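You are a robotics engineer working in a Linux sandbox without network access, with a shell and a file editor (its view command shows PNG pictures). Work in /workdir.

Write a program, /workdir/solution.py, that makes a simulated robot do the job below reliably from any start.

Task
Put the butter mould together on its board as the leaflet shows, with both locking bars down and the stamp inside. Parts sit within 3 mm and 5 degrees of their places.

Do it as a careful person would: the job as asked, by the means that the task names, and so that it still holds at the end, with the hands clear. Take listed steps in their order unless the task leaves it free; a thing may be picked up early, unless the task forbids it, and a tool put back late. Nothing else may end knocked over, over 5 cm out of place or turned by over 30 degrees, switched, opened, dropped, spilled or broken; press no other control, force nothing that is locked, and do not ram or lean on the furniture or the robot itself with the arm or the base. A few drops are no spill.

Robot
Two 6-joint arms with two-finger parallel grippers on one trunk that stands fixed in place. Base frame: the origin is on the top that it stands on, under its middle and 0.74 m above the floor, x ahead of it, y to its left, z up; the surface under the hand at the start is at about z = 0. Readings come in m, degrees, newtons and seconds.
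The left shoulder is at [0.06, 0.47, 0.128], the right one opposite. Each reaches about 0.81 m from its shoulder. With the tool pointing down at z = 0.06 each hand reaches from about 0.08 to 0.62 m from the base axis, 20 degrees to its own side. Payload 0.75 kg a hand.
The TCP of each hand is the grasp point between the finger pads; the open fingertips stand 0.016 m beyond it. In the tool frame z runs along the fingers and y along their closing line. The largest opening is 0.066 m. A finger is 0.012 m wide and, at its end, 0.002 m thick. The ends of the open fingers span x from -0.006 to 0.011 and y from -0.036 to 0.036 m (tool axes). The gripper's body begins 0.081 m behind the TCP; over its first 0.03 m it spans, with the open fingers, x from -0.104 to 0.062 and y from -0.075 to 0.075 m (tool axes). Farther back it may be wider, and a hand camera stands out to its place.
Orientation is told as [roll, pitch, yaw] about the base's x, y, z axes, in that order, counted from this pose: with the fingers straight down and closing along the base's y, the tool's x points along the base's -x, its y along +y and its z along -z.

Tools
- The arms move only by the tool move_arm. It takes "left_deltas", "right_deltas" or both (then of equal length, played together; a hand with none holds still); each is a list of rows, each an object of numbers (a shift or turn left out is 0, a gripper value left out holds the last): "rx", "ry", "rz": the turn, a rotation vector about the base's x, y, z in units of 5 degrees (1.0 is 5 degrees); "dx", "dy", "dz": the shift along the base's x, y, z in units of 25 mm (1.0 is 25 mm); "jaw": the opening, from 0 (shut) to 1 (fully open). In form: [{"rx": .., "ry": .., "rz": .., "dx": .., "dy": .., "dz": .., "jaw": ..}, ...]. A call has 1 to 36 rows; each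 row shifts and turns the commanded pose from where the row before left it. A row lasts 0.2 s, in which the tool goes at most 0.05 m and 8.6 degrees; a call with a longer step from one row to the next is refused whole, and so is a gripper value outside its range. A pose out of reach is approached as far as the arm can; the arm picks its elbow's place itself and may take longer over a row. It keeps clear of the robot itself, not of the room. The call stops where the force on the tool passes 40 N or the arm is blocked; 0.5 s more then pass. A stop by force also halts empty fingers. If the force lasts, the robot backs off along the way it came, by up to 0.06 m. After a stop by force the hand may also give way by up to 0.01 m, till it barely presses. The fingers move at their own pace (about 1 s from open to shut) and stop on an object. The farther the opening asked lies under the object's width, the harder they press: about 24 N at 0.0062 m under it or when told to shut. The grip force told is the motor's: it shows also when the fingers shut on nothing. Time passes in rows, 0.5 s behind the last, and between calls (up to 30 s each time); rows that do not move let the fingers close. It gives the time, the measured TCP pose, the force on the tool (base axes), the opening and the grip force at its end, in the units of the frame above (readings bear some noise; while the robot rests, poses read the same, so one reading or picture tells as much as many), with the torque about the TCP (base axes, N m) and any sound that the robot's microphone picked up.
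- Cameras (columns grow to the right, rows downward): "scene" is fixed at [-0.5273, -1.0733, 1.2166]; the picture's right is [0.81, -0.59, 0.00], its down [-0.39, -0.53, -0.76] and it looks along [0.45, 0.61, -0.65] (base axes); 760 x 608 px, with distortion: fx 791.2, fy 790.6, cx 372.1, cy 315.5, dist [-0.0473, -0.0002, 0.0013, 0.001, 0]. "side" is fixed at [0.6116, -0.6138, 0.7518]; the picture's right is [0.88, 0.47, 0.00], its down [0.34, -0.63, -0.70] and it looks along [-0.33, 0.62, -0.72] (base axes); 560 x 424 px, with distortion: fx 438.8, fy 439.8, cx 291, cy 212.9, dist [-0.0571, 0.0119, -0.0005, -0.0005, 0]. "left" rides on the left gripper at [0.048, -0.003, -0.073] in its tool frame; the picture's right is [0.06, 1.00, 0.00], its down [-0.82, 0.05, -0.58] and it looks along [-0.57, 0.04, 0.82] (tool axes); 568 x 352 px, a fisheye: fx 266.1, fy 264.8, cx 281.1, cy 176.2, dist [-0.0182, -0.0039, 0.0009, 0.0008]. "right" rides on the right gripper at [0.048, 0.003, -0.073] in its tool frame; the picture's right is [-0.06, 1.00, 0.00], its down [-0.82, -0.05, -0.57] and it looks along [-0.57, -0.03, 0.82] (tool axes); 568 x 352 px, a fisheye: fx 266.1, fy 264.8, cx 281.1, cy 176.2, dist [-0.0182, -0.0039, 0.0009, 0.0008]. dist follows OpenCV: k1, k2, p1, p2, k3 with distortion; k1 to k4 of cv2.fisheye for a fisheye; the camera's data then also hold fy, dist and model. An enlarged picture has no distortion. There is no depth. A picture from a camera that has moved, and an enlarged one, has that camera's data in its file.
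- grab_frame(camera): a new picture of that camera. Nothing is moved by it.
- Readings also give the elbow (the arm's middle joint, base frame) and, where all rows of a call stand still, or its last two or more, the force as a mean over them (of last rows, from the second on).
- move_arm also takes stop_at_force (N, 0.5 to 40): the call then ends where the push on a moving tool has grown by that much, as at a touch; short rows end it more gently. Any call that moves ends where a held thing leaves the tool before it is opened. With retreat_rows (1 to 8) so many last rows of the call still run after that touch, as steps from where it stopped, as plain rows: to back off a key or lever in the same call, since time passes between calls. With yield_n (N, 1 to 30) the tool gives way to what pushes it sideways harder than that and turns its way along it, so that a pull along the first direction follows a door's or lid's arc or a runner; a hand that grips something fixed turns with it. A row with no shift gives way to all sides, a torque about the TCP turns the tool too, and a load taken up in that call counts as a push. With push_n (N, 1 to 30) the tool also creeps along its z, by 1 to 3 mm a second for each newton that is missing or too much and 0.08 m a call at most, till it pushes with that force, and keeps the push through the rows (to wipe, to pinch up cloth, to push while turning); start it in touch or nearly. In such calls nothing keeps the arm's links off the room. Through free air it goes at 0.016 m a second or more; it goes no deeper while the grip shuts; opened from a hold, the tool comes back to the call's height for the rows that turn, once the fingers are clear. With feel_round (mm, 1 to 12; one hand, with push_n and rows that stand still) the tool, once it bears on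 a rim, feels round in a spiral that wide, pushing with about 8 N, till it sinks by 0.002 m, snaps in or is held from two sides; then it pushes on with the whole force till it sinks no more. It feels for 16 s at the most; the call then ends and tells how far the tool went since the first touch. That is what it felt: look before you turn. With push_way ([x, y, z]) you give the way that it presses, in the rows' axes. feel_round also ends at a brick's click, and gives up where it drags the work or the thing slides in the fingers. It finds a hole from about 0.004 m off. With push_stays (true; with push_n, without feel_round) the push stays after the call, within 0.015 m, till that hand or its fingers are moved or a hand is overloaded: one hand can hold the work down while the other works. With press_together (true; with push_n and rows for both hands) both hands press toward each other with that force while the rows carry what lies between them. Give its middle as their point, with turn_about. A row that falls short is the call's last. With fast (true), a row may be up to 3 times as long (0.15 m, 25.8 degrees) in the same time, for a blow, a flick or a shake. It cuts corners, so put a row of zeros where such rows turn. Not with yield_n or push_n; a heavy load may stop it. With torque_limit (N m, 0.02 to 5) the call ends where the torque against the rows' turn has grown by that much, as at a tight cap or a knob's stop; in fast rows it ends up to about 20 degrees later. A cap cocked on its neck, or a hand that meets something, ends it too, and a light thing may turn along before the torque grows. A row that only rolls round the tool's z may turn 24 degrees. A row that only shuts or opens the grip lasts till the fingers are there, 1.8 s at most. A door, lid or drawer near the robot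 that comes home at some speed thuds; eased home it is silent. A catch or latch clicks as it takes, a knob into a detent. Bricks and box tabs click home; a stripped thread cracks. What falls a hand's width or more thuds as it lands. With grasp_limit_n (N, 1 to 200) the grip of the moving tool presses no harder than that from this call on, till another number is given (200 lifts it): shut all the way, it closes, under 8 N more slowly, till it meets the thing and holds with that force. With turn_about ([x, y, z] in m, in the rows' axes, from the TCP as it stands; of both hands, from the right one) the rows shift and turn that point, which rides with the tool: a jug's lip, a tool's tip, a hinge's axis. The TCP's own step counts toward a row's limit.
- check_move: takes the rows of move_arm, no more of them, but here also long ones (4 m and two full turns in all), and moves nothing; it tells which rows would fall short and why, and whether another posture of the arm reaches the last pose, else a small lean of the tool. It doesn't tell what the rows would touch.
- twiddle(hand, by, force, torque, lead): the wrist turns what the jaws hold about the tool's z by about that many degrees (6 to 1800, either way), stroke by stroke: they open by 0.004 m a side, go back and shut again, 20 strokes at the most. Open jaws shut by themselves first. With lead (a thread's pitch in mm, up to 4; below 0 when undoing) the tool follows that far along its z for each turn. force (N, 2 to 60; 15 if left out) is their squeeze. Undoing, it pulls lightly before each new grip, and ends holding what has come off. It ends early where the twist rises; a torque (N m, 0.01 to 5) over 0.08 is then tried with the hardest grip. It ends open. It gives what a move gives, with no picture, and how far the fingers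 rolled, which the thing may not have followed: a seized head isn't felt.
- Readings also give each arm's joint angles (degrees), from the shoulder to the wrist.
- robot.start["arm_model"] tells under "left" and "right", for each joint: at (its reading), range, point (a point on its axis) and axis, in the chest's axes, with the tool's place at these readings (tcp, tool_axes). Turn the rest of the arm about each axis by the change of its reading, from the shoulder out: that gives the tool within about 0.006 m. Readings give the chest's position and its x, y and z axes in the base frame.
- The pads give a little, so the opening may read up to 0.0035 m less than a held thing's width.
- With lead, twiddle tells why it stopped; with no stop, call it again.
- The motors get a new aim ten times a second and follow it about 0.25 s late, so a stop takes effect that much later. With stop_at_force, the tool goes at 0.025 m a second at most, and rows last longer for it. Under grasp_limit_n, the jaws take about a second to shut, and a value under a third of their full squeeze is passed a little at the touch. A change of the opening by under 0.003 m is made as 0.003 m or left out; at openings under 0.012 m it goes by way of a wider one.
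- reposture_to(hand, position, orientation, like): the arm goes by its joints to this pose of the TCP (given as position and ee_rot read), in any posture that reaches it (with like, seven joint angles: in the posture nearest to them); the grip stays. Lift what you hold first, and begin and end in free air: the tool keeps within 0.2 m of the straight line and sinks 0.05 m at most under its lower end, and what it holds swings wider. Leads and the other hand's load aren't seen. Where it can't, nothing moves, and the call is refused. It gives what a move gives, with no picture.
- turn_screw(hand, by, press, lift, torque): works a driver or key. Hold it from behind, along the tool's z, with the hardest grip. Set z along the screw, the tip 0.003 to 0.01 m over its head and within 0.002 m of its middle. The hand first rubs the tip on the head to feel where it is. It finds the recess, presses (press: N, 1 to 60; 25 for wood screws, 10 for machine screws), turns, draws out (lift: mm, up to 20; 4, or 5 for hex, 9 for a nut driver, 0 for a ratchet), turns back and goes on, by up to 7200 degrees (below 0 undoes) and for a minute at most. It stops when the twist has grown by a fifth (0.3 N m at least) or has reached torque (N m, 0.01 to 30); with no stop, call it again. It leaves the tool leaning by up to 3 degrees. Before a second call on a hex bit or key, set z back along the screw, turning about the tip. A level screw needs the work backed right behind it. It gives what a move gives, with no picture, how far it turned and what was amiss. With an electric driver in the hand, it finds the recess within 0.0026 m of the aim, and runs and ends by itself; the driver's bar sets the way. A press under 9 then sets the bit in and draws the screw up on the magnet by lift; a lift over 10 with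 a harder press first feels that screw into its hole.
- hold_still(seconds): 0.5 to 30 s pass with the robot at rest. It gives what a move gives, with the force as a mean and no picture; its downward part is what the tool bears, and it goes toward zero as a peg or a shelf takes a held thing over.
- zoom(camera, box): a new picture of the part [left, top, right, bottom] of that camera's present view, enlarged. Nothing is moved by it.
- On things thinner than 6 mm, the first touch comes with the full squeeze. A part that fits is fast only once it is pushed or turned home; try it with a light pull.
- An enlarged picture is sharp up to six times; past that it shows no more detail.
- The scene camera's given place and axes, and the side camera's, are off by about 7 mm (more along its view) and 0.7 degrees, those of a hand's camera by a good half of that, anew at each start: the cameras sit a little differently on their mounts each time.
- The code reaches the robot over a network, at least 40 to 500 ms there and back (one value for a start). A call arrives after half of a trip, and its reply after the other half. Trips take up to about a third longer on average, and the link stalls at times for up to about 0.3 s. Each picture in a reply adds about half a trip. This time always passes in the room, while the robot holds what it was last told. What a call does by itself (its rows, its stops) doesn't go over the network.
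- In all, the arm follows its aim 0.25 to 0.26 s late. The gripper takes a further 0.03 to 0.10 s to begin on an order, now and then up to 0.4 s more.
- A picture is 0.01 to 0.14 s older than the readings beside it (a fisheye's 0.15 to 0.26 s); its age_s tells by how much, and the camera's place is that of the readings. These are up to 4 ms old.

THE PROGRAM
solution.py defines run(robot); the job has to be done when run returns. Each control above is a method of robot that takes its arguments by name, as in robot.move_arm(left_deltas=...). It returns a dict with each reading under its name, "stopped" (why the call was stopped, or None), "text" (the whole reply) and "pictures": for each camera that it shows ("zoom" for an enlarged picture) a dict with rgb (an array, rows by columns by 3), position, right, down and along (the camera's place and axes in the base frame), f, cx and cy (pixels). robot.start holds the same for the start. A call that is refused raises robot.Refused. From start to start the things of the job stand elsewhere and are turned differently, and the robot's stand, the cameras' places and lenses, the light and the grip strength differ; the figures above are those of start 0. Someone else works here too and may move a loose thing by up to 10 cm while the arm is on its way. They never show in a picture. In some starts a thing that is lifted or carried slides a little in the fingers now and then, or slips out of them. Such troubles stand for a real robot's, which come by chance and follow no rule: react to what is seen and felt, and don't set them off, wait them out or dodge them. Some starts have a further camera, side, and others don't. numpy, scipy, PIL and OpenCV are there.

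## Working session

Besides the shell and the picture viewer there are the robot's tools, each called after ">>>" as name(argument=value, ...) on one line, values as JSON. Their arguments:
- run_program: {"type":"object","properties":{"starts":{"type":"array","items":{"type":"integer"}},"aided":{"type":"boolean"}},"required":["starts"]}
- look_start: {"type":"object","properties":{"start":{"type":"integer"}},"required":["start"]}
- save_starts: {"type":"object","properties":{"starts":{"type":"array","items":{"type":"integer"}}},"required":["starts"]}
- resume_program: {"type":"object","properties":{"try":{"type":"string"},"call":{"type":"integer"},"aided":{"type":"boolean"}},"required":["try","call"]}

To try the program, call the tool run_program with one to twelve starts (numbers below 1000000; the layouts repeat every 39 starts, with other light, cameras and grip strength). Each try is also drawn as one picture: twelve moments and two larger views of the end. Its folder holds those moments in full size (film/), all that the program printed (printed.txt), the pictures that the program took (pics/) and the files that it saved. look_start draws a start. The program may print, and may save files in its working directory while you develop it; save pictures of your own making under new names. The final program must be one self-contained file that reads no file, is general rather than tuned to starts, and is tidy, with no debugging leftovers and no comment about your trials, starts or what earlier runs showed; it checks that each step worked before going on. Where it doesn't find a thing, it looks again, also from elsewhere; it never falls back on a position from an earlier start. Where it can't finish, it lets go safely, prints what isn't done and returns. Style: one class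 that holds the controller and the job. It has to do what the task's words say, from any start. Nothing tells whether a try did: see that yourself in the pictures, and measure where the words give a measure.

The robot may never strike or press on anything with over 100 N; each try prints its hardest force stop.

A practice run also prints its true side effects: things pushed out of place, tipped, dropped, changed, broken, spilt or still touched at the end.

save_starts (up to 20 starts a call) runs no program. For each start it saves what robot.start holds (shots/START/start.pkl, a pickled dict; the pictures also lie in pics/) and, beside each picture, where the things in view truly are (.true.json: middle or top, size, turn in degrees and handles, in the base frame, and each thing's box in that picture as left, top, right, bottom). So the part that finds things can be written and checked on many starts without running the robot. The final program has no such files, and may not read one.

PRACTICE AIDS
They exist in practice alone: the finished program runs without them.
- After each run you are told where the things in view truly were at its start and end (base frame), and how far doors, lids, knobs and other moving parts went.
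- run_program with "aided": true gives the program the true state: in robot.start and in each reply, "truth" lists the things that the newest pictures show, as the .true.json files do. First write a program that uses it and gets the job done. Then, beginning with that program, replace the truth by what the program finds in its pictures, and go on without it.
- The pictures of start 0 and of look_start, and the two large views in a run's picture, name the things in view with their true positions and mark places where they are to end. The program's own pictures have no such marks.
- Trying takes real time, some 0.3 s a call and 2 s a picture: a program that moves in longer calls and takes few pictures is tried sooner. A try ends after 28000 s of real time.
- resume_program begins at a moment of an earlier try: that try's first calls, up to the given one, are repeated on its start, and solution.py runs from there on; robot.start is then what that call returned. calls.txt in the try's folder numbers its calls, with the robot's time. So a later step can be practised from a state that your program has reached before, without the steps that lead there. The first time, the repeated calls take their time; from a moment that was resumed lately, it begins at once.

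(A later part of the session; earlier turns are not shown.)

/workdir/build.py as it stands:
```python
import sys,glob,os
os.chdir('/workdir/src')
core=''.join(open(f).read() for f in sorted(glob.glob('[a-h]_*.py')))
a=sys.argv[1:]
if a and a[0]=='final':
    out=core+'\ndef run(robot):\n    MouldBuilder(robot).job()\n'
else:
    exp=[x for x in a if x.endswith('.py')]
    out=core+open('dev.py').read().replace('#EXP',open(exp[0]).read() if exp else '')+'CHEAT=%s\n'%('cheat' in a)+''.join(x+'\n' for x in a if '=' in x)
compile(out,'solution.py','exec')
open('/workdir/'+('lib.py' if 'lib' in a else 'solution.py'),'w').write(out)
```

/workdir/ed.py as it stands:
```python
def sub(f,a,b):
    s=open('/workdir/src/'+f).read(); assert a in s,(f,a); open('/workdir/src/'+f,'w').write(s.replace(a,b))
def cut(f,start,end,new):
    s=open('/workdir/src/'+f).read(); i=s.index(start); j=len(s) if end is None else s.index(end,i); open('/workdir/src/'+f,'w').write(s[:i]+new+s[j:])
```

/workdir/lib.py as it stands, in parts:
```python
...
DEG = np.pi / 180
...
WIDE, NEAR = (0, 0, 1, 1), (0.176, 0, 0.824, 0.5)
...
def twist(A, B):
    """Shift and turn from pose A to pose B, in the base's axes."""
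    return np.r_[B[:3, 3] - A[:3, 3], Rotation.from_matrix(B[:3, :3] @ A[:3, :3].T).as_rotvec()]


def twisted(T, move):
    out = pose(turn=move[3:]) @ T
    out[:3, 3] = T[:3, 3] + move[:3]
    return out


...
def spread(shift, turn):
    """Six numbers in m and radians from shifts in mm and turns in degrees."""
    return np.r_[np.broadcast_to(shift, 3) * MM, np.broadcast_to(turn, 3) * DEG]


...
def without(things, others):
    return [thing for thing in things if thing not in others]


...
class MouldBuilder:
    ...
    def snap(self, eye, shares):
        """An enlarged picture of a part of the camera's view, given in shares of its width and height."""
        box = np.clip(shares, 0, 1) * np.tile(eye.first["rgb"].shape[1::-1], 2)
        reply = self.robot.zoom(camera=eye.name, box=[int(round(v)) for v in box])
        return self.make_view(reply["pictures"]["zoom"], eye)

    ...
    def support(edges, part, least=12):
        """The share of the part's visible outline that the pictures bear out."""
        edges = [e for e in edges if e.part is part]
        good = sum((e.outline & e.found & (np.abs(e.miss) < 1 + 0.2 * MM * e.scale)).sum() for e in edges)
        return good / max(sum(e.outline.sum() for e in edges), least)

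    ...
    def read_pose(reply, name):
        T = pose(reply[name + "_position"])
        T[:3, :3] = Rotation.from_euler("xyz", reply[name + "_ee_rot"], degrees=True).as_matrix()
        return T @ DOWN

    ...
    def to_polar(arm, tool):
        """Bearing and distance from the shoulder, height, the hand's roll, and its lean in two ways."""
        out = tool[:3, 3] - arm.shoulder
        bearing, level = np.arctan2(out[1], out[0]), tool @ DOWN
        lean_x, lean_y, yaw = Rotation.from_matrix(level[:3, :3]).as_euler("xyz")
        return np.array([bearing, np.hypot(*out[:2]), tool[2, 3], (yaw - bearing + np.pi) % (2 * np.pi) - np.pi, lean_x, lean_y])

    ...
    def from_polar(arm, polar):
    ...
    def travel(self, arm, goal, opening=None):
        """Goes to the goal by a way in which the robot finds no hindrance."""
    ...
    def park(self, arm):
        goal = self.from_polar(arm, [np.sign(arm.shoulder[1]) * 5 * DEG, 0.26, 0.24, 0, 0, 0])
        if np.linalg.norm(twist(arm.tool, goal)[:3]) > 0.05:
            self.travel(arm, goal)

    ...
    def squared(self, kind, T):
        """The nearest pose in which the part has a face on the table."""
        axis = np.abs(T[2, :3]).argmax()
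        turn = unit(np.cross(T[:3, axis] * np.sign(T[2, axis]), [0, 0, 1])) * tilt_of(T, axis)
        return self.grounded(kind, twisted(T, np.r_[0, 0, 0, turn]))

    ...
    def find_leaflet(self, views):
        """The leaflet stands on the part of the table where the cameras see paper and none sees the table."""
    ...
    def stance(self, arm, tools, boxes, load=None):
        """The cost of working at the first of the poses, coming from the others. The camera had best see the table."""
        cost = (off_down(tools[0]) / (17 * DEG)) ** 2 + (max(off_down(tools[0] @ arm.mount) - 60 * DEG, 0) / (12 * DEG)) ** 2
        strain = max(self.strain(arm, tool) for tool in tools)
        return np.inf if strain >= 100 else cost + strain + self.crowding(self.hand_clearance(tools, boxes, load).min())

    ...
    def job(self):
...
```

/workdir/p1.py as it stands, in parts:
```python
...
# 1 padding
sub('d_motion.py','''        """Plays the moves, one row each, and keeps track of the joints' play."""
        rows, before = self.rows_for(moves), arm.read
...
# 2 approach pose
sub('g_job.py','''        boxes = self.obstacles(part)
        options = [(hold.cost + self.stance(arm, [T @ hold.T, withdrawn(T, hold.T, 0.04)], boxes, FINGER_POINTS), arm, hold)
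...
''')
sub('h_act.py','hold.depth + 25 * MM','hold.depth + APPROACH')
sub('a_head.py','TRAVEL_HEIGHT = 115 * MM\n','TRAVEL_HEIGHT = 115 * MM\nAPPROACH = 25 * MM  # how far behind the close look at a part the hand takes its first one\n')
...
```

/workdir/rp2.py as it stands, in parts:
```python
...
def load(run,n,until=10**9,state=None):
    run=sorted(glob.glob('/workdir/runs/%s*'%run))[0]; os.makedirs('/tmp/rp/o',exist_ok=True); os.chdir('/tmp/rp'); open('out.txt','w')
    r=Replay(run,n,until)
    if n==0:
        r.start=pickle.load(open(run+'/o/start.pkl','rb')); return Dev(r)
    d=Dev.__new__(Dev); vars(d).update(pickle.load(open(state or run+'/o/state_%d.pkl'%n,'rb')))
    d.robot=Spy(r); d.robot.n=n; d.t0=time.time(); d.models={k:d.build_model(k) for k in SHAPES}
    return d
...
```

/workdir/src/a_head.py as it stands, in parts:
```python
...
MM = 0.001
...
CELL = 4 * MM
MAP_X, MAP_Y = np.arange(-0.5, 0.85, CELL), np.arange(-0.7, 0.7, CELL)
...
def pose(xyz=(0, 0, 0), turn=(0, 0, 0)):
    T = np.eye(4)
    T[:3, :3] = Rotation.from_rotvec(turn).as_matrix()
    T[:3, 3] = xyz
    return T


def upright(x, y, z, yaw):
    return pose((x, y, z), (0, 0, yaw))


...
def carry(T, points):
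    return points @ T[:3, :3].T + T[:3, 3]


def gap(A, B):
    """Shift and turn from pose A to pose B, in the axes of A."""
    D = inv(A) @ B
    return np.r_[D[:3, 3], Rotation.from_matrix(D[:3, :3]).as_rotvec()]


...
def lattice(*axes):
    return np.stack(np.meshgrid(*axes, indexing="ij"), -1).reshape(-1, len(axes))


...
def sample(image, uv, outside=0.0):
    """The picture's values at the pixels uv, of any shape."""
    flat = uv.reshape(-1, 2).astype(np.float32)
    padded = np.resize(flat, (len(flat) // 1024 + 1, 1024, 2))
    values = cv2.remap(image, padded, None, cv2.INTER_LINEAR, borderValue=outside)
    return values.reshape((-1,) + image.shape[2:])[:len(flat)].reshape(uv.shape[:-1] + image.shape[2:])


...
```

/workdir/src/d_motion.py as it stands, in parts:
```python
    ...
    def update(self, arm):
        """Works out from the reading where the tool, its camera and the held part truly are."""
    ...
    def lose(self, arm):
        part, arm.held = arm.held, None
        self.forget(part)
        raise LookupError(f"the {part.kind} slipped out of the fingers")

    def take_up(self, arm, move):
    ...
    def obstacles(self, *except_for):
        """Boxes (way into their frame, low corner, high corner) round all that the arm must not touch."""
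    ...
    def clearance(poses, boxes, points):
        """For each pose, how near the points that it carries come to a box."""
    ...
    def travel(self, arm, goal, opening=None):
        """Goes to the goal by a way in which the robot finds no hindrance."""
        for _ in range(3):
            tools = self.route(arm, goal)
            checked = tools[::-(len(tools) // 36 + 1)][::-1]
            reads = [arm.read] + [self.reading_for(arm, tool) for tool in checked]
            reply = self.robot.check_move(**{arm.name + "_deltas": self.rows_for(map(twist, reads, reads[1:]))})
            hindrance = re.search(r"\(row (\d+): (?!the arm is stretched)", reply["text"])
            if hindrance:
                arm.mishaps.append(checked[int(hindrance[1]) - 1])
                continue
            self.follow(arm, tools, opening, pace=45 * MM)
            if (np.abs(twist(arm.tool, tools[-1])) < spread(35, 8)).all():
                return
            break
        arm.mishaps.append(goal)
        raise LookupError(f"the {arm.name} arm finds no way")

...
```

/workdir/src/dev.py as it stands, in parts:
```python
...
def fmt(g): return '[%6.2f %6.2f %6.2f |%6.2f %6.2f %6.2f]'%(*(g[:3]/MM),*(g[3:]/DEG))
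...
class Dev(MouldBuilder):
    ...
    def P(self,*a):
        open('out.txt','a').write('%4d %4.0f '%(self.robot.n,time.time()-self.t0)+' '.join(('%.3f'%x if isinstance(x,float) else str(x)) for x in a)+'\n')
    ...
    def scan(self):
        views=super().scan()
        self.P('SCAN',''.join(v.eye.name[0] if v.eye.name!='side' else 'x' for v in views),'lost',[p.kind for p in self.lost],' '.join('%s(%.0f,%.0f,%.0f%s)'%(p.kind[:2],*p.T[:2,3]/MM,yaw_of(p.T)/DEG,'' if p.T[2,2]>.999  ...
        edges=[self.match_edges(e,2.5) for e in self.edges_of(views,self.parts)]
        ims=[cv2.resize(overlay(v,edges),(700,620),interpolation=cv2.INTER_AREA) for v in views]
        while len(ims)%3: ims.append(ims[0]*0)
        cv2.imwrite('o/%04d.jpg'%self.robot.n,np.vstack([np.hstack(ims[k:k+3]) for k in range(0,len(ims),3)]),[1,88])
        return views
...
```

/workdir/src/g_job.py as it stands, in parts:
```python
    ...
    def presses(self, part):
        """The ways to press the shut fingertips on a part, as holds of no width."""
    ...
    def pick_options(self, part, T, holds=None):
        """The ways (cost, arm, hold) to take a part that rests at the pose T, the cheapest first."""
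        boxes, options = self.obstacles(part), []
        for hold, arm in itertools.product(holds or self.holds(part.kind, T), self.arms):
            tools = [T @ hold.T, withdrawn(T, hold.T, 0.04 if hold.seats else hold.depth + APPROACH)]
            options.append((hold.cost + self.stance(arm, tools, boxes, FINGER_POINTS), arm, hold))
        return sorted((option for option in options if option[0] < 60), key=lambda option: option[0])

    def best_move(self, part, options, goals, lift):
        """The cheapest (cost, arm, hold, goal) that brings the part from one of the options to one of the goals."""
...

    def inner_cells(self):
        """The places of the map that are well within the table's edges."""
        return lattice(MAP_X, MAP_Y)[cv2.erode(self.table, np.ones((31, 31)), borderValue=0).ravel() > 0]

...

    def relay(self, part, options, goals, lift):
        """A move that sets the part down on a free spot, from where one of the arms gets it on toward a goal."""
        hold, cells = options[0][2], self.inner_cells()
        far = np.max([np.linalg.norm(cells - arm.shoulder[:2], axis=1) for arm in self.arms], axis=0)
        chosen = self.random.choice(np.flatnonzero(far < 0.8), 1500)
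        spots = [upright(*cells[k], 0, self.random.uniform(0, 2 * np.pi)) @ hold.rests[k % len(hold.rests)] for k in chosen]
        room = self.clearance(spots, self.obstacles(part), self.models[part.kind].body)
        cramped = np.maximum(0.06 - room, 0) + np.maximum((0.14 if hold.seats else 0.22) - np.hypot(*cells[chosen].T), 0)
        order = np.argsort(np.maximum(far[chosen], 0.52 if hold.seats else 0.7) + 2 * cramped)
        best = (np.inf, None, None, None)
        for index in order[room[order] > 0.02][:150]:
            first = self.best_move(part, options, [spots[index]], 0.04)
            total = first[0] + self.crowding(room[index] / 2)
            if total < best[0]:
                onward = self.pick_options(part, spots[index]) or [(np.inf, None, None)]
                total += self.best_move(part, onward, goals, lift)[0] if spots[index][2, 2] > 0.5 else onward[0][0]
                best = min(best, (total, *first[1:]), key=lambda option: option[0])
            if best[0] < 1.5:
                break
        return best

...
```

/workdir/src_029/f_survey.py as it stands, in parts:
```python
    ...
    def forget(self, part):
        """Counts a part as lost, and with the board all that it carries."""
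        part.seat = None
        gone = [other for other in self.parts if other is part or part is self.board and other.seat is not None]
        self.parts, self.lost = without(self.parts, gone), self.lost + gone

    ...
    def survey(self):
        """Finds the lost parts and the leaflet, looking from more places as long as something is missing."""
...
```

View /workdir/m.png

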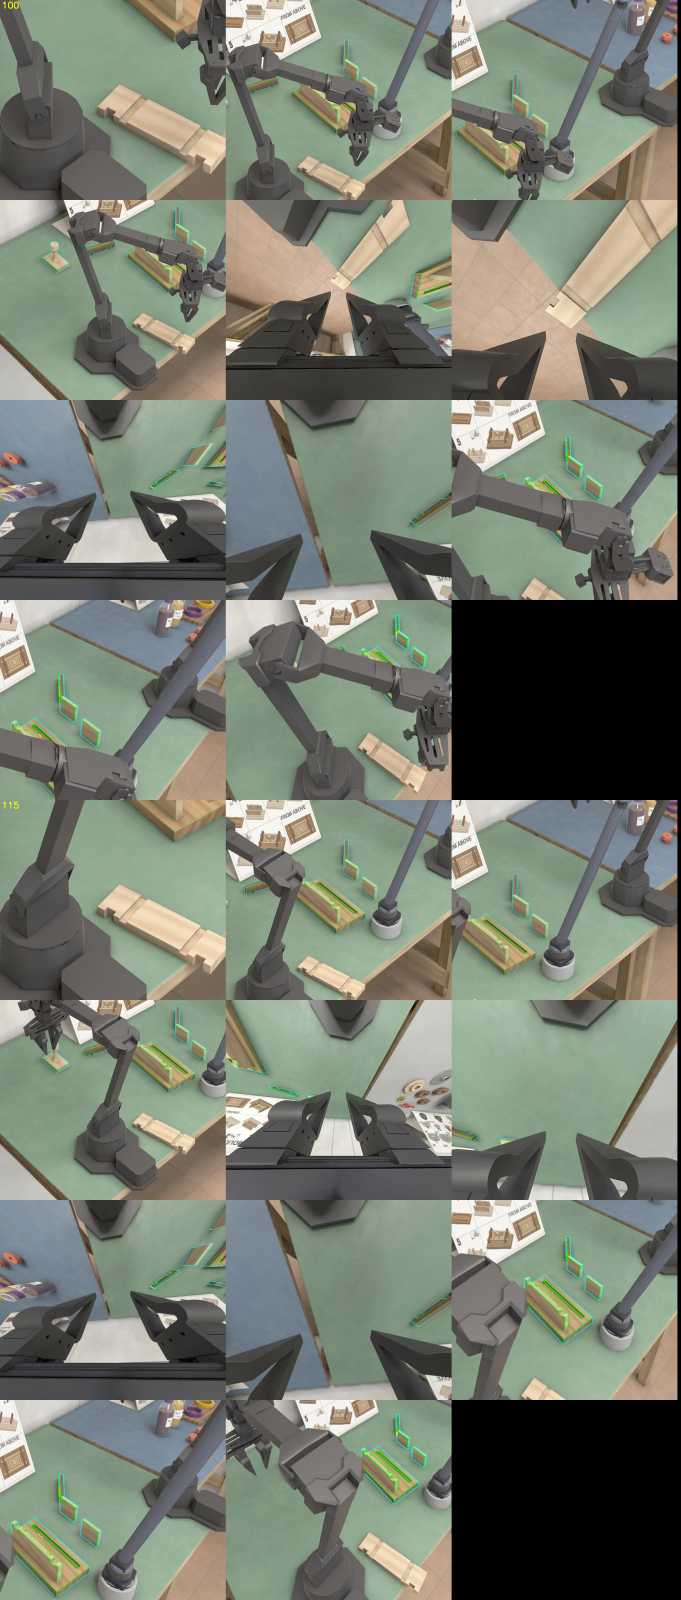

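```bash
cd /workdir && cat > sag.py <<'E'
import pickle,numpy as np,glob,re
from lib import *
np.set_printoptions(suppress=True,linewidth=200)
D=[]
for run in sorted(glob.glob('runs/028*'))+['runs/031_start154']:
    try: st=pickle.load(open(run+'/o/start.pkl','rb'))
    except: st=None
    f=open(run+'/o/rec.pkl','rb'); last=st
    try:
        while 1:
            n,k,a,r=pickle.load(f)
            if k=='move_arm' and last is not None:
                name=list(a)[0].split('_')[0]; rows=a[name+'_deltas']
                if len(rows)>12 and len(rows)<36 and not r['stopped'] and 'short' not in r['text'] and len(a)==1:
                    T0=MouldBuilder.read_pose(last,name); T1=MouldBuilder.read_pose(r,name); T=T0
                    for row in rows: T=twisted(T,np.array([row[x] for x in ('dx','dy','dz','rx','ry','rz')])*spread(25,5))
                    sh=np.array([.06,.47*(1 if name=='left' else -1)])
                    D.append((np.linalg.norm(T0[:2,3]-sh),np.linalg.norm(T1[:2,3]-sh),*twist(T,T1),int(run[-3:])))
            if 'left_position' in r: last=r
    except EOFError: pass
D=np.array(D); print(len(D)); dz=D[:,4]*1000
print('raw',dz.std(),np.percentile(dz,[0,1,5,50,95,99,100]))
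for p in (1,2,3,4):
    A=(D[:,1]**p-D[:,0]**p)[:,None]; k=np.linalg.lstsq(A,dz,rcond=None)[0]; e=dz-A@k; print(p,k,e.std(),np.percentile(e,[0,1,5,50,95,99,100]))
for i in np.argsort(-abs(dz))[:12]: print(np.round(D[i,:2],3),np.round(D[i,2:5]*1000,1),np.round(D[i,5:8]/DEG,1),D[i,8])
E
python3 sag.py
```

```text
250
raw 8.17492338829852 [-13.83939623 -10.20212338  -4.77343638   7.20087702  21.03516055  23.00448888  36.10099468]
1 [-33.61822399] 5.676976049452789 [-13.75379257  -6.64866244  -1.93824882   8.40126014  16.03743307  18.97533351  26.34132922]
2 [-42.57765103] 5.596270083486488 [-13.74875012  -6.6701753   -1.55996633   8.52708936  16.23897375  18.68127283  23.26650124]
3 [-67.57320343] 5.567522134445391 [-13.74918626  -6.69454773  -0.89559112   8.58738669  16.34026525  18.50690341  19.8252381 ]
4 [-114.30882507] 5.586671070202513 [-13.75433706  -6.7179892   -0.63486203   8.78159455  16.20498613  18.13219396  19.22706344]
[0.664 0.374] [-2.6 -5.2 36.1] [ 0.7  3.6 -1. ] 154.0
[0.552 0.354] [-2.4  4.4 24. ] [ 2.3 -0.7  0.6] 132.0
[0.483 0.295] [ 0.9  5.5 23. ] [2.6 0.4 0.1] 138.0
[0.525 0.346] [ 0.8  4.6 23. ] [2.6 0.4 0.2] 134.0
[0.561 0.475] [ 3.5  4.  22.8] [ 2.6 -0.3 -0.7] 137.0
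[0.53  0.211] [ 0.6 -5.  22.6] [ 3.1  1.1 -0.9] 155.0
[0.551 0.33 ] [ 0.4  2.6 22.6] [ 3.  -0.  -0.5] 136.0
[0.618 0.534] [ 0.8 -1.6 22.5] [-2.   1.   0.3] 134.0
[0.535 0.256] [-2.6  5.5 21.9] [-0.2  2.9  0.4] 152.0
[0.519 0.28 ] [ 1.8  4.  21.8] [-0.9 -2.5  0.1] 134.0
[0.537 0.31 ] [-3.6 -5.7 21.7] [ 1.6 -2.3 -1.1] 138.0
[0.531 0.257] [ 1.7 -6.4 21.3] [-0.  -2.  -0.5] 138.0
```

```bash
cd /workdir && python3 - <<'E'
from ed import *
sub('d_motion.py',"< spread(35, 8)).all():","< spread((35, 35, 55), 8)).all():")
cut('g_job.py',"    def inner_cells(self):","    def relay(self",'''    def on_table(self, poses, points):
        """For each pose, whether the points that it carries are well within the table's edges."""
        inner = cv2.erode(self.table, np.ones((21, 21)), borderValue=0)
        cells = (np.array([carry(T, points) for T in poses])[..., :2] - [MAP_X[0], MAP_Y[0]]) / CELL
        return sample(inner, cells[..., ::-1]).min(1) > 0.5

    def haul(self, part):
        """A move that draws a part over the table, led by the fingertips on it, to where it can be taken."""
        model, boxes = self.models[part.kind], self.obstacles(part)
        middle, options = carry(part.T, model.size * [0, 0, 0.5]), self.pick_options(part, part.T, self.presses(part))
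        best = (np.inf, None, None, None)
        for distance, bearing in lattice((0.06, 0.11), np.arange(0, 360, 20) * DEG):
            way = upright(0, 0, 0, bearing)[:3, 0]
            path = [pose(way * share) @ part.T for share in np.linspace(0, distance, 8)]
            room = self.clearance(path, boxes, model.body)
            if room.min() > min(room[0], 10 * MM) - 2 * MM and self.on_table(path[-1:], model.body)[0]:
                leading = [option for option in options if way @ ((part.T @ option[2].T)[:3, 3] - middle) > -10 * MM]
                first = self.best_move(part, leading, path[-1:], 0.04)
                onward = self.pick_options(part, self.squared(part.kind, path[-1])) or [(np.inf, None, None)]
                best = min(best, (first[0] + onward[0][0], *first[1:]), key=lambda option: option[0])
        return best

''')
sub('g_job.py',"""        hold, cells = options[0][2], self.inner_cells()
""","""        hold, body = options[0][2], self.models[part.kind].body
        cells = lattice(MAP_X, MAP_Y)[self.table.ravel() > 0]
""")
sub('g_job.py',"""        room = self.clearance(spots, self.obstacles(part), self.models[part.kind].body)
""","""        room = self.clearance(spots, self.obstacles(part), body) * self.on_table(spots, body)
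""")
sub('h_act.py',"""        self.forget(part)
        self.survey()
""","""        part.T = goal
        self.forget(part)
        self.survey()
""")
E
grep -n "def survey" -A22 src/f_survey.py
```

```text
180:    def survey(self):
181-        """Finds the lost parts and the leaflet, looking from more places as long as something is missing."""
182-        stations = [(arm, None) for arm in self.arms[:1]] + [(arm, bearing * DEG) for bearing in (50, 85, 20, 115) for arm in self.arms]
183-        for arm, bearing in [(None, None)] + stations:
184-            if arm:
185-                for other in self.arms:
186-                    if other is not arm or bearing is None:
187-                        self.park(other)
188-            if bearing is not None:
189-                goal = self.from_polar(arm, [-np.sign(arm.shoulder[1]) * bearing, 0.27, 0.2, 0, 0, 0])
190-                if self.stance(arm, [goal], self.obstacles(arm.held)) > 1:
191-                    continue
192-                self.travel(arm, goal)
193-            views = self.scan()
194-            if self.leaflet is None and self.board in self.parts:
195-                self.find_leaflet(views + [self.snap(self.fixed[0], WIDE)])
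196-            if not self.lost and (self.leaflet is not None or arm):
197-                return
198-        raise RuntimeError("cannot find the " + " and the ".join(part.kind for part in self.lost))
199-
```

```bash
cd /workdir && python3 - <<'E'
from ed import *
cut('f_survey.py',"    def survey(self):",None,'''    def stations(self):
        """Places (arm, pose) to look from: over the spots where parts were lost, then round the table."""
        places = []
        for part in [part for part in self.lost if part.T is not None][:1]:
            arm = min(self.arms, key=lambda arm: self.to_polar(arm, part.T)[1])
            bearing, distance = self.to_polar(arm, part.T)[:2]
            places += [(arm, bearing, np.clip(distance, 0.24, 0.5), roll) for roll in (0, 120 * DEG, -120 * DEG)]
        places += [(arm, -np.sign(arm.shoulder[1]) * bearing * DEG, 0.27, 0) for bearing in (50, 85, 20, 115) for arm in self.arms]
        places = [(arm, self.from_polar(arm, [bearing, distance, 0.2, roll, 0, 0])) for arm, bearing, distance, roll in places]
        return [(arm, goal) for arm, goal in places if self.stance(arm, [goal], self.obstacles(arm.held)) < 3]

    def survey(self):
        """Finds the lost parts and the leaflet, looking from more places as long as something is missing."""
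        for step, (arm, goal) in enumerate([(None, None)] * 2 + self.stations()):
            for other in without(self.arms, [arm]) if step else []:
                self.park(other)
            if arm:
                self.travel(arm, goal)
            views = self.scan()
            if self.leaflet is None and self.board in self.parts:
                self.find_leaflet(views + [self.snap(self.fixed[0], WIDE)])
            if not self.lost and (self.leaflet is not None or step):
                return
        raise RuntimeError("cannot find the " + " and the ".join(part.kind for part in self.lost))

''')
E
mkdir -p old && cat src_029/[a-h]_*.py src_029/dev.py > old/lib.py && echo "CHEAT=False" >> old/lib.py && cp rp2.py old/ && cat > old/dump.py <<'E'
from rp2 import *
import sys
for run in sys.argv[1:]:
    d=load(run,0); out=[]
    look=d.look
    def hook(arm,centre,zooms=(NEAR,),fixed=False):
        if arm.held:
            st=pickle.dumps({k:v for k,v in vars(d).items() if k not in ('robot','t0','models') and not callable(v)}); n=d.robot.n
        held=arm.held
        e=look(arm,centre,zooms,fixed)
        if held: out.append(dict(n=n,state=st,arm=arm.name,centre=centre,zooms=zooms,fixed=fixed,grip=arm.grip,T=held.T,kind=held.kind,support=d.support(e,held)))
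        return e
    d.look=hook; lib.SETBACKS=14
    try: d.job()
    except Stop as e: print('stop',e)
    print(run,len(out),d.robot.n,flush=True)
    pickle.dump(out,open('/workdir/old/looks_%s.pkl'%run,'wb'))
E
cd old; export OMP_NUM_THREADS=1; sed -i "s#'/tmp/rp/o'#'/tmp/rp%d/o'%os.getpid()#; s#os.chdir('/tmp/rp')#os.chdir('/tmp/rp%d'%os.getpid())#" rp2.py ../rp2.py; python3 dump.py 028_start122 028_start132 028_start133 028_start134 & python3 dump.py 028_start135 028_start136 028_start137 028_start152; wait; ls -la
```

```text
The mould is put together.
028_start135 28 374
The mould is put together.
028_start122 43 511
Looking again: the bar slipped out of the fingers.
The mould is put together.
028_start136 28 383
Looking again: the bar slipped out of the fingers.
The mould is put together.
028_start132 29 382
The mould is put together.
028_start137 31 408
Looking again: the stamp is not where it was.
The mould is put together.
028_start133 37 491
The mould is put together.
028_start134 28 367
Looking again: the side slipped out of the fingers.
Looking again: the right arm finds no way.
Looking again: the side is not where it was.
The mould is put together.
028_start152 35 510
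total 958068
drwxr-xr-x  2 agent agent      4096 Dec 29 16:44 .
drwxr-xr-x 11 agent agent      4096 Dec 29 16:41 ..
-rw-r--r--  1 agent agent       738 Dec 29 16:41 dump.py
-rw-r--r--  1 agent agent     83438 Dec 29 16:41 lib.py
-rw-r--r--  1 agent agent 162859694 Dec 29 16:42 looks_028_start122.pkl
-rw-r--r--  1 agent agent 109830369 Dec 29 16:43 looks_028_start132.pkl
-rw-r--r--  1 agent agent 140130260 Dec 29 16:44 looks_028_start133.pkl
-rw-r--r--  1 agent agent 106042780 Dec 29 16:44 looks_028_start134.pkl
-rw-r--r--  1 agent agent 106042752 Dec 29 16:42 looks_028_start135.pkl
-rw-r--r--  1 agent agent 106042752 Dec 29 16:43 looks_028_start136.pkl
-rw-r--r--  1 agent agent 117406186 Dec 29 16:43 looks_028_start137.pkl
-rw-r--r--  1 agent agent 132561499 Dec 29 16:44 looks_028_start152.pkl
-rw-r--r--  1 agent agent      1678 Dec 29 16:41 rp2.py
```

```bash
cd /workdir && python3 - <<'E'
import glob,re,numpy as np
for f in sorted(glob.glob('runs/02[1-8]*/out.txt')+glob.glob('runs/03*/out.txt')):
    for l in open(f):
        m=re.search(r'look (\w) (\d).*grip \[(.*?)\|(.*?)\].* (\w\w)\*([\d.]+)',l)
        if m:
            t=np.array(m[3].split(),float); r=np.array(m[4].split(),float)
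            if abs(t).max()>2.5 or abs(r).max()>2.5 or float(m[6])<0.78: print(f[5:17],l.split()[0],m[5],'v'+m[2],t,r,m[6])
E
cat > tl.py <<'E'
from rp2 import *
import sys
rng=np.random.default_rng(0); res=[]
for run in sys.argv[2:]:
    L=pickle.load(open('/workdir/old/looks_028_start%s.pkl'%run,'rb')); d=load('028_start'+run,0)
    for c in L:
        if c['support']<.8: continue
        vars(d).update(pickle.loads(c['state'])); d.robot.r.n=c['n']; d.robot.n=c['n']
        arm=d.arms[c['arm']=='right']; part=arm.held
        if d.clearance([part.T],d.obstacles(part),d.models[part.kind].body)[0]<3*MM and sys.argv[1]!='all': continue
        k=rng.choice([.3,.6,1]); P=pose((rng.normal()*3*MM*k,0,-rng.uniform(0,10)*MM*k),(0,rng.normal()*7*DEG*k,0))
        arm.grip=P@arm.grip; d.update(arm); t=time.time()
        e=MouldBuilder.look(d,arm,c['centre'],c['zooms'],c['fixed'])
        B=d.models[part.kind].body; err=np.linalg.norm(carry(arm.grip,B)-carry(c['grip'],B),axis=1).max()/MM; s=d.support(e,part)
        res.append((part.kind,c['fixed'],err,s,time.time()-t))
        if err>1.2: print(run,c['n'],part.kind,'fixed' if c['fixed'] else '',len(c['zooms']),fmt(gap(np.eye(4),P)),'err %.1f sup %.2f (was %.2f)'%(err,s,c['support']),flush=True)
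e=np.array([r[2] for r in res]); s=np.array([r[3] for r in res]); print(len(res),'bad',(e>1.2).sum(),'bad & sup>.75',((e>1.2)&(s>.75)).sum(),'time',np.mean([r[4] for r in res]))
E
python3 build.py lib; export OMP_NUM_THREADS=1; python3 tl.py free 122 132 133 134 > a.txt & python3 tl.py free 135 136 137 152 > b.txt; wait; cat a.txt b.txt
```

```text
021_start100 121 en v2 [ 6.5   0.34 -4.57] [ 0.32  0.47 -0.2 ] 0.90
021_start100 126 en v4 [-5.77 -0.14  1.64] [ 0.06 -0.82  0.37] 0.97
021_start100 135 en v1 [ 0.02 -0.92  0.46] [-0.93 -0.07 -0.07] 0.63
021_start100 157 en v2 [ 0.87 -0.03  0.33] [ 0.01 -0.83 -0.06] 0.57
021_start100 176 en v2 [ -1.56  -2.1  -15.66] [-0.35  0.65  0.78] 0.95
021_start100 219 en v2 [-2.8  -0.01 -0.  ] [ 0.02 -0.18 -0.05] 0.88
021_start100 226 en v4 [ 2.85 -0.35 -0.35] [-0.42 -0.51  0.11] 0.97
021_start100 447 ba v2 [-4.74  1.35 -0.08] [0.26 2.15 0.59] 0.96
021_start100 508 ba v4 [-0.05  2.7  -0.13] [-1.13  0.38  1.67] 0.97
021_start101 34 si v2 [-3.43  0.02 -5.14] [-0.03  5.62 -0.02] 0.81
021_start101 211 en v2 [ 4.33 -0.49  0.93] [-0.11  1.22  0.07] 0.98
021_start101 360 en v2 [ 0.44 -0.03 -6.26] [ 0.08 -0.57  0.16] 0.92
021_start102 272 ba v1 [1.4  0.24 2.22] [-0.15 -1.68 -0.31] 0.76
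021_start102 277 ba v1 [ 0.07 -0.01 -0.03] [-0.02 -0.24 -0.01] 0.77
021_start102 282 ba v1 [ 0.04 -0.01 -0.02] [-0.   -0.19  0.  ] 0.76
021_start102 294 ba v4 [-0.18 -0.48 -1.97] [-0.24 -2.68  0.37] 0.99
021_start104 25 si v2 [-0.67 -0.53  3.13] [-0.42 -0.18 -0.05] 0.97
021_start104 34 si v4 [-0.06 -0.06 -4.69] [0.44 0.25 0.  ] 0.64
021_start104 49 si v2 [-0.09  0.13  4.15] [-0.28 -0.13 -0.25] 0.96
021_start104 64 si v2 [0.33 0.23 4.07] [ 0.21 -0.03 -0.11] 0.98
021_start104 184 en v2 [0.21 0.51 2.8 ] [-0.   -0.11 -0.15] 1.00
021_start104 188 en v2 [-3.05  0.07 -0.69] [0.05 0.9  0.13] 0.92
021_start104 194 en v4 [ 2.61  0.55 -0.58] [ 0.54 -0.81 -0.07] 0.97
021_start104 385 st v4 [-0.05  0.25  0.08] [ 0.19 -0.01  0.06] 0.53
021_start107 25 si v2 [-0.14 -0.02  3.06] [ 0.34 -0.01 -0.04] 0.99
021_start107 94 si v1 [ 9.06 -0.3  -0.35] [-0.63  0.94 -0.49] 0.69
021_start107 97 si v1 [-9.7  -0.05 -0.02] [-0.05  0.66  0.03] 0.96
021_start107 100 si v1 [-1.25 -0.01 -0.66] [ 0.02 -1.21  0.06] 0.76
021_start107 110 si v1 [-1.68 -0.07 -0.85] [ 0.06 -2.26  0.38] 0.73
021_start107 115 si v1 [1.08 0.06 1.01] [0.06 3.49 0.22] 0.97
021_start107 141 en v2 [0.57 0.4  3.59] [-0.28  0.27 -0.32] 1.00
021_start107 194 en v2 [-0.8   1.18  3.06] [ 0.28 -0.23  0.01] 1.00
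021_start107 254 ba v2 [ 0.72 -0.4   3.61] [ 0.03 -0.2  -0.16] 0.91
021_start107 301 ba v2 [-0.63  0.55  2.94] [ 0.19 -0.23 -0.51] 0.95
021_start108 171 en v2 [ 2.98 -0.1  -0.65] [ 0.08 -0.84  0.26] 0.90
021_start108 177 en v4 [-2.94 -0.08  0.69] [-0.17  0.74 -0.19] 0.99
021_start108 268 ba v2 [0.88 0.1  2.93] [-0.22  0.41  0.2 ] 1.00
021_start108 322 st v4 [-0.39  0.59  0.09] [ 0.38  0.28 -0.42] 0.74
021_start109 443 st v2 [ 0.   -0.2  -0.35] [1.86 1.04 0.09] 0.61
021_start110 310 ba v2 [-0.09 -3.67  0.7 ] [-0.94 -0.05 -0.17] 0.98
021_start111 148 en v1 [-0.7   0.06 -5.99] [0.19 0.13 0.13] 0.98
021_start111 400 st v2 [ 18.7  -33.14  -2.04] [-21.47 -11.9    0.27] 0.80
021_start111 408 st v4 [-15.69  28.11  16.58] [2.026e+01 1.111e+01 2.000e-02] 0.95
021_start111 444 st v2 [ 18.18 -31.67  -1.84] [-20.56 -11.91  -0.87] 0.73
021_start111 451 st v4 [-14.57  25.19  15.74] [17.85  9.91  0.93] 0.98
021_start46/ 121 en v2 [-0.09  0.02 -1.06] [0.01 0.06 0.25] 0.76
021_start46/ 299 ba v2 [-0.14 -0.05 -0.23] [0.04 0.25 0.02] 0.71
021_start46/ 305 ba v4 [0.23 0.27 0.65] [ 0.36 -0.26  0.04] 0.74
021_start46/ 331 ba v1 [-1.09 -0.01 -0.81] [0.03 3.36 0.04] 0.87
021_start46/ 334 ba v1 [-0.75  0.03  0.04] [0.01 2.79 0.16] 0.86
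021_start46/ 339 ba v1 [ 9.16  0.01 -0.19] [-0.04  1.59  0.04] 0.72
021_start46/ 342 ba v1 [-10.62   0.02   0.48] [ 0.08  4.64 -0.13] 0.91
021_start46/ 364 ba v4 [-0.52 -0.05 -0.89] [ 0.19 -0.58 -0.14] 0.66
025_start117 26 si v2 [  0.68   1.25 -26.05] [0.21 0.12 0.14] 0.98
025_start117 198 en v2 [  2.26  -0.06 -17.06] [ 0.15 -3.04 -0.02] 0.91
025_start117 204 en v4 [ 1.91 -0.08 -0.84] [-0.15 -6.21 -0.21] 0.96
025_start117 440 st v4 [-0.04  9.01  1.01] [ 7.51  0.1  -0.93] 0.63
025_start117 447 st v1 [0. 0. 0.] [0. 0. 0.] 0.36
025_start117 452 st v1 [0. 0. 0.] [0. 0. 0.] 0.33
025_start117 455 st v1 [0. 0. 0.] [0. 0. 0.] 0.37
025_start117 460 st v1 [ 0.44 -0.52 -1.71] [ 1.19 -0.37 -0.38] 0.52
025_start117 465 st v1 [-0.01  0.14 -0.06] [ 0.09  0.03 -0.1 ] 0.52
025_start117 476 st v4 [  0.06 -30.21   7.54] [-25.3    0.38   0.94] 0.54
025_start117 500 st v1 [0. 0. 0.] [0. 0. 0.] 0.47
025_start117 503 st v1 [-1.14  0.65 -0.1 ] [ 0.4   0.97 -1.32] 0.62
025_start117 508 st v1 [ 0.18 -0.47  0.2 ] [-0.16 -0.4  -1.79] 0.63
025_start117 514 st v1 [0. 0. 0.] [0. 0. 0.] 0.46
025_start117 519 st v1 [-0.32  0.31 -0.75] [0.38 0.04 1.99] 0.51
025_start117 524 st v1 [ 0.17  0.91 -0.2 ] [ 0.88 -0.09 -0.33] 0.66
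025_start117 527 st v1 [0. 0. 0.] [0. 0. 0.] 0.47
025_start117 531 st v1 [0. 0. 0.] [0. 0. 0.] 0.49
025_start117 536 st v1 [0. 0. 0.] [0. 0. 0.] 0.29
025_start117 539 st v1 [0. 0. 0.] [0. 0. 0.] 0.33
025_start117 547 st v2 [0. 0. 0.] [0. 0. 0.] 0.42
025_start118 130 en v2 [-0.44 -0.01 -2.54] [0.03 0.18 0.01] 0.94
025_start118 205 en v2 [ 0.06  0.04 -4.99] [-0.08 -0.12 -0.21] 0.91
025_start119 77 si v2 [ 0.04  0.11 -0.16] [0.13 0.02 0.14] 0.70
025_start119 125 en v2 [-1.51 -0.   -6.21] [-0.11  1.81 -0.04] 0.87
025_start119 189 en v2 [-0.12  0.26 -3.26] [ 0.32 -0.74 -0.07] 0.82
025_start119 296 ba v2 [ 2.87 -0.05  0.31] [0.03 0.45 0.05] 0.82
025_start119 305 ba v4 [-2.73  0.03 -0.04] [ 0.22 -0.54  0.  ] 0.93
025_start119 321 ba v1 [-0.24 -0.13 -3.31] [-0.18 -0.46  0.12] 0.84
025_start120 31 si v2 [ 0.45 -0.08 -4.81] [-0.08 -0.35 -0.19] 0.90
025_start120 124 en v2 [-0.08  0.02 -1.05] [-0.03  0.01  0.02] 0.77
025_start120 181 en v2 [ 1.44 -0.07 -7.71] [ 0.05 -2.48 -0.02] 0.93
025_start120 238 ba v2 [-0.38 -0.04 -0.49] [-0.01  1.16  0.03] 0.71
025_start120 342 st v2 [ 0.13  0.69 -2.59] [-0.31 -1.42 -0.5 ] 0.95
025_start121 184 en v1 [ 2.69 -0.    0.51] [0.12 0.34 0.27] 0.95
025_start121 330 st v2 [ 0.74 -2.8   0.16] [-1.31 -0.04 -0.07] 0.99
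025_start123 30 si v2 [ 1.77 -0.11 -1.31] [-0.07 -2.66 -0.05] 0.84
025_start123 276 en v2 [-0.36  0.07 -1.2 ] [0.06 0.21 0.1 ] 0.70
025_start123 430 ba v2 [ 0.2  -0.04 -0.22] [ 0.02 -0.36 -0.07] 0.59
025_start125 387 st v2 [-0.09 -2.49  0.49] [ 1.75  0.56 -0.48] 0.63
025_start126 183 en v4 [ 2.76  0.23 -1.21] [ 0.19 -2.05 -0.15] 0.73
025_start127 29 si v2 [-0.49  0.07 -4.28] [0.17 0.05 0.05] 0.96
025_start127 126 en v2 [ 4.39 -0.   -3.04] [-0.03 -1.25  0.25] 0.59
025_start127 134 en v4 [-1.56 -0.16  2.69] [-0.05  1.43 -0.34] 0.54
025_start127 142 en v1 [ 0.23  0.15 -0.08] [ 0.1  -0.89  0.17] 0.57
025_start127 298 ba v2 [ 0.07 -0.11  0.2 ] [ 0.02 -0.49  0.16] 0.67
025_start127 451 ba v2 [ 0.61  0.13 -0.72] [-0.19 -1.11  0.05] 0.59
025_start127 538 st v2 [-0.21 -0.33  1.41] [-0.5   0.33 -0.35] 0.56
025_start128 403 st v2 [ 0.01 -2.66 -0.17] [-2.15 -0.14 -0.14] 0.71
025_start128 410 st v4 [-0.32  2.72  0.23] [2.23 0.33 0.14] 0.92
025_start129 69 si v2 [ -0.55   0.08 -10.61] [-0.15  0.84  0.18] 0.96
025_start129 110 en v2 [-0.84 -0.75 -6.95] [0.09 1.15 0.1 ] 0.97
025_start129 316 st v2 [ 0.31 -2.06 -5.33] [-0.73  1.5  -1.92] 0.99
025_start46/ 116 en v2 [ 0.09 -0.05 -1.5 ] [0.04 0.17 0.16] 0.76
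025_start46/ 266 ba v2 [-0.21 -0.04 -0.26] [ 0.08  0.48 -0.03] 0.68
027_start117 515 st v2 [ 0.24 -2.8  -0.34] [ 0.77  0.03 -0.03] 0.61
028_start122 310 ba v1 [1.4  0.01 0.23] [-0.03 -2.92  0.15] 0.90
028_start122 315 ba v1 [-0.05  0.03  0.44] [-0.05 -3.3  -0.21] 0.94
028_start122 427 ba v2 [0.05 0.01 0.18] [ 0.01 -0.26 -0.01] 0.75
028_start132 374 st v2 [0. 0. 0.] [0. 0. 0.] 0.40
028_start133 387 ba v2 [0.16 0.04 0.2 ] [-0.03 -0.25 -0.03] 0.75
028_start133 471 st v2 [ 0.29 -2.46 -0.55] [ 1.   -0.57 -0.29] 0.54
028_start135 73 si v2 [-0.77 -0.41 -5.46] [-0.25  0.49  0.23] 0.84
028_start135 176 en v2 [-0.93 -0.17 -4.59] [-0.23  1.26 -0.13] 0.98
028_start135 286 ba v2 [ 0.68 -0.13 -2.53] [ 0.08 -1.58  0.01] 0.77
028_start136 29 si v2 [-1.72  0.03 -8.53] [ 0.33  0.12 -0.15] 0.85
028_start136 170 en v2 [ -0.8   -0.04 -13.62] [0.   0.14 0.32] 0.98
028_start136 375 st v2 [-0.58 -0.55 -0.1 ] [0.57 0.06 0.35] 0.71
028_start152 101 si v4 [-4.62  0.32  0.07] [-0.28  0.6  -0.52] 0.96
028_start152 156 si v4 [-8.05 -0.28 -0.49] [-0.19  2.15  0.6 ] 0.88
028_start152 181 si v2 [-0.48 -1.52 -0.08] [ 0.46 -0.12  0.12] 0.59
028_start152 292 en v2 [ 0.75  0.11 -3.09] [-0.16 -0.67  0.35] 1.00
028_start152 466 st v4 [1.41 5.66 0.76] [ 4.26 -1.17  0.72] 0.48
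028_start152 502 st v2 [-1.4  -0.01  0.4 ] [ 0.56  1.1  -1.55] 0.68
028_start153 326 st v2 [-0.11  0.12 -0.11] [-0.06  0.01  0.04] 0.73
028_start153 359 st v2 [0.46 0.85 1.19] [-0.71 -1.66  0.64] 0.54
028_start154 66 si v2 [ 0.33 -1.47  0.18] [0.1  0.01 0.01] 0.70
028_start155 160 en v2 [ 1.2  -0.03  0.35] [ 0.01 -0.98  0.17] 0.51
028_start155 313 ba v2 [-0.16 -0.07  0.04] [ 0.05  0.58 -0.1 ] 0.64
028_start155 482 st v2 [ 0.5  -0.5   1.01] [ 1.28 -1.07 -1.28] 0.57
031_start154 199 si v4 [-0.26 -5.72  0.04] [-0.32  0.18  1.9 ] 0.97
031_start154 289 si v2 [ 2.88 -0.1  -1.31] [-0.13 -2.06 -0.05] 0.76
031_start154 294 si v4 [-2.91  0.6   1.45] [0.61 2.13 0.01] 0.97
122 27 side  2 [ -0.96   0.00  -5.48 |  0.00   5.48   0.00] err 3.6 sup 0.79 (was 0.96)
122 270 bar  2 [  2.62   0.00  -3.74 |  0.00   7.57   0.00] err 3.0 sup 0.91 (was 0.95)
132 109 end  2 [ -0.30   0.00  -3.23 |  0.00   3.67   0.00] err 1.6 sup 0.95 (was 1.00)
132 113 end  2 [ -0.64   0.00  -2.20 |  0.00  -4.73   0.00] err 5.0 sup 0.89 (was 0.91)
132 212 bar  2 [ -2.57   0.00  -5.33 |  0.00  -3.23   0.00] err 6.9 sup 0.86 (was 0.97)
132 259 bar  2 [  2.38   0.00  -3.76 |  0.00   4.38   0.00] err 1.5 sup 0.94 (was 1.00)
132 339 stamp  2 [ -0.33   0.00  -3.65 |  0.00   7.56   0.00] err 2.8 sup 0.90 (was 0.90)
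133 66 side  2 [  5.45   0.00  -8.81 |  0.00   0.61   0.00] err 2.1 sup 0.86 (was 0.98)
133 70 side  2 [  2.97   0.00  -1.90 |  0.00   4.48   0.00] err 1.7 sup 0.91 (was 0.99)
133 155 end  2 [ -1.42   0.00  -0.89 |  0.00  -9.15   0.00] err 10.2 sup 0.81 (was 0.93)
133 381 bar  2 [ -2.80   0.00  -2.44 |  0.00   2.72   0.00] err 1.4 sup 0.93 (was 0.99)
134 27 side  2 [  7.04   0.00  -4.17 |  0.00  -3.17   0.00] err 4.3 sup 0.80 (was 0.91)
134 73 side  2 [ -2.48   0.00  -9.82 |  0.00   7.29   0.00] err 2.8 sup 0.90 (was 0.91)
134 114 end  2 [  0.06   0.00  -5.48 |  0.00  -5.40   0.00] err 4.0 sup 0.92 (was 0.93)
134 226 bar  2 [  0.57   0.00  -2.44 |  0.00  -7.92   0.00] err 4.7 sup 0.91 (was 0.99)
134 287 bar fixed 2 [ -0.83   0.00  -5.18 |  0.00  -4.64   0.00] err 9.2 sup 0.55 (was 0.98)
93 bad 16 bad & sup>.75 15 time 0.46007311728692823
135 28 side  2 [ -0.96   0.00  -5.48 |  0.00   5.48   0.00] err 1.8 sup 0.94 (was 0.99)
135 67 side  2 [  0.12   0.00  -8.57 |  0.00  -1.53   0.00] err 4.3 sup 0.91 (was 1.00)
135 71 side  2 [ -2.20   0.00  -8.63 |  0.00  -2.21   0.00] err 2.4 sup 0.98 (was 0.84)
135 124 end  2 [  0.08   0.00  -2.99 |  0.00  -1.94   0.00] err 1.8 sup 0.95 (was 0.98)
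135 232 bar  2 [  2.62   0.00  -3.74 |  0.00   7.57   0.00] err 1.7 sup 0.95 (was 0.99)
135 332 stamp fixed 2 [  2.38   0.00  -2.19 |  0.00  -9.25   0.00] err 3.3 sup 0.92 (was 0.93)
136 27 side  2 [  3.28   0.00  -5.97 |  0.00  -2.78   0.00] err 1.4 sup 0.88 (was 0.85)
136 119 end  2 [  3.09   0.00  -8.90 |  0.00  -4.10   0.00] err 5.9 sup 0.77 (was 0.93)
136 172 end  2 [ -0.64   0.00  -2.20 |  0.00  -4.73   0.00] err 4.1 sup 0.87 (was 0.91)
136 286 bar  2 [ -2.57   0.00  -5.33 |  0.00  -3.23   0.00] err 3.2 sup 1.00 (was 1.00)
137 78 side fixed 2 [ -0.32   0.00  -4.30 |  0.00 -16.79   0.00] err 37.2 sup 0.31 (was 0.98)
137 183 end  2 [ -0.27   0.00  -4.49 |  0.00   4.32   0.00] err 2.4 sup 0.86 (was 1.00)
137 186 end fixed 2 [ -5.80   0.00  -1.41 |  0.00  -1.43   0.00] err 6.7 sup 0.65 (was 0.97)
137 237 bar  2 [  1.56   0.00  -5.78 |  0.00   9.72   0.00] err 2.6 sup 0.82 (was 0.87)
137 240 bar fixed 2 [ -1.42   0.00  -0.89 |  0.00  -9.15   0.00] err 12.6 sup 0.49 (was 0.99)
137 367 stamp  2 [ -0.51   0.00  -0.21 |  0.00   6.44   0.00] err 6.9 sup 0.83 (was 0.93)
152 66 side  2 [ -2.26   0.00  -1.10 |  0.00  -7.43   0.00] err 2.4 sup 0.90 (was 1.00)
152 93 side  2 [ -2.80   0.00  -2.44 |  0.00   2.72   0.00] err 2.1 sup 0.92 (was 0.90)
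152 194 side  2 [  7.04   0.00  -4.17 |  0.00  -3.17   0.00] err 1.8 sup 0.90 (was 0.97)
152 230 end  2 [ -1.10   0.00  -0.83 |  0.00  -5.95   0.00] err 6.0 sup 0.77 (was 1.00)
152 234 end  2 [ -2.48   0.00  -9.82 |  0.00   7.29   0.00] err 8.4 sup 0.79 (was 0.97)
152 286 end  2 [  0.06   0.00  -5.48 |  0.00  -5.40   0.00] err 3.9 sup 0.91 (was 1.00)
152 401 bar  2 [  0.57   0.00  -2.44 |  0.00  -7.92   0.00] err 5.7 sup 0.83 (was 0.85)
90 bad 23 bad & sup>.75 20 time 0.5605201138390435
```

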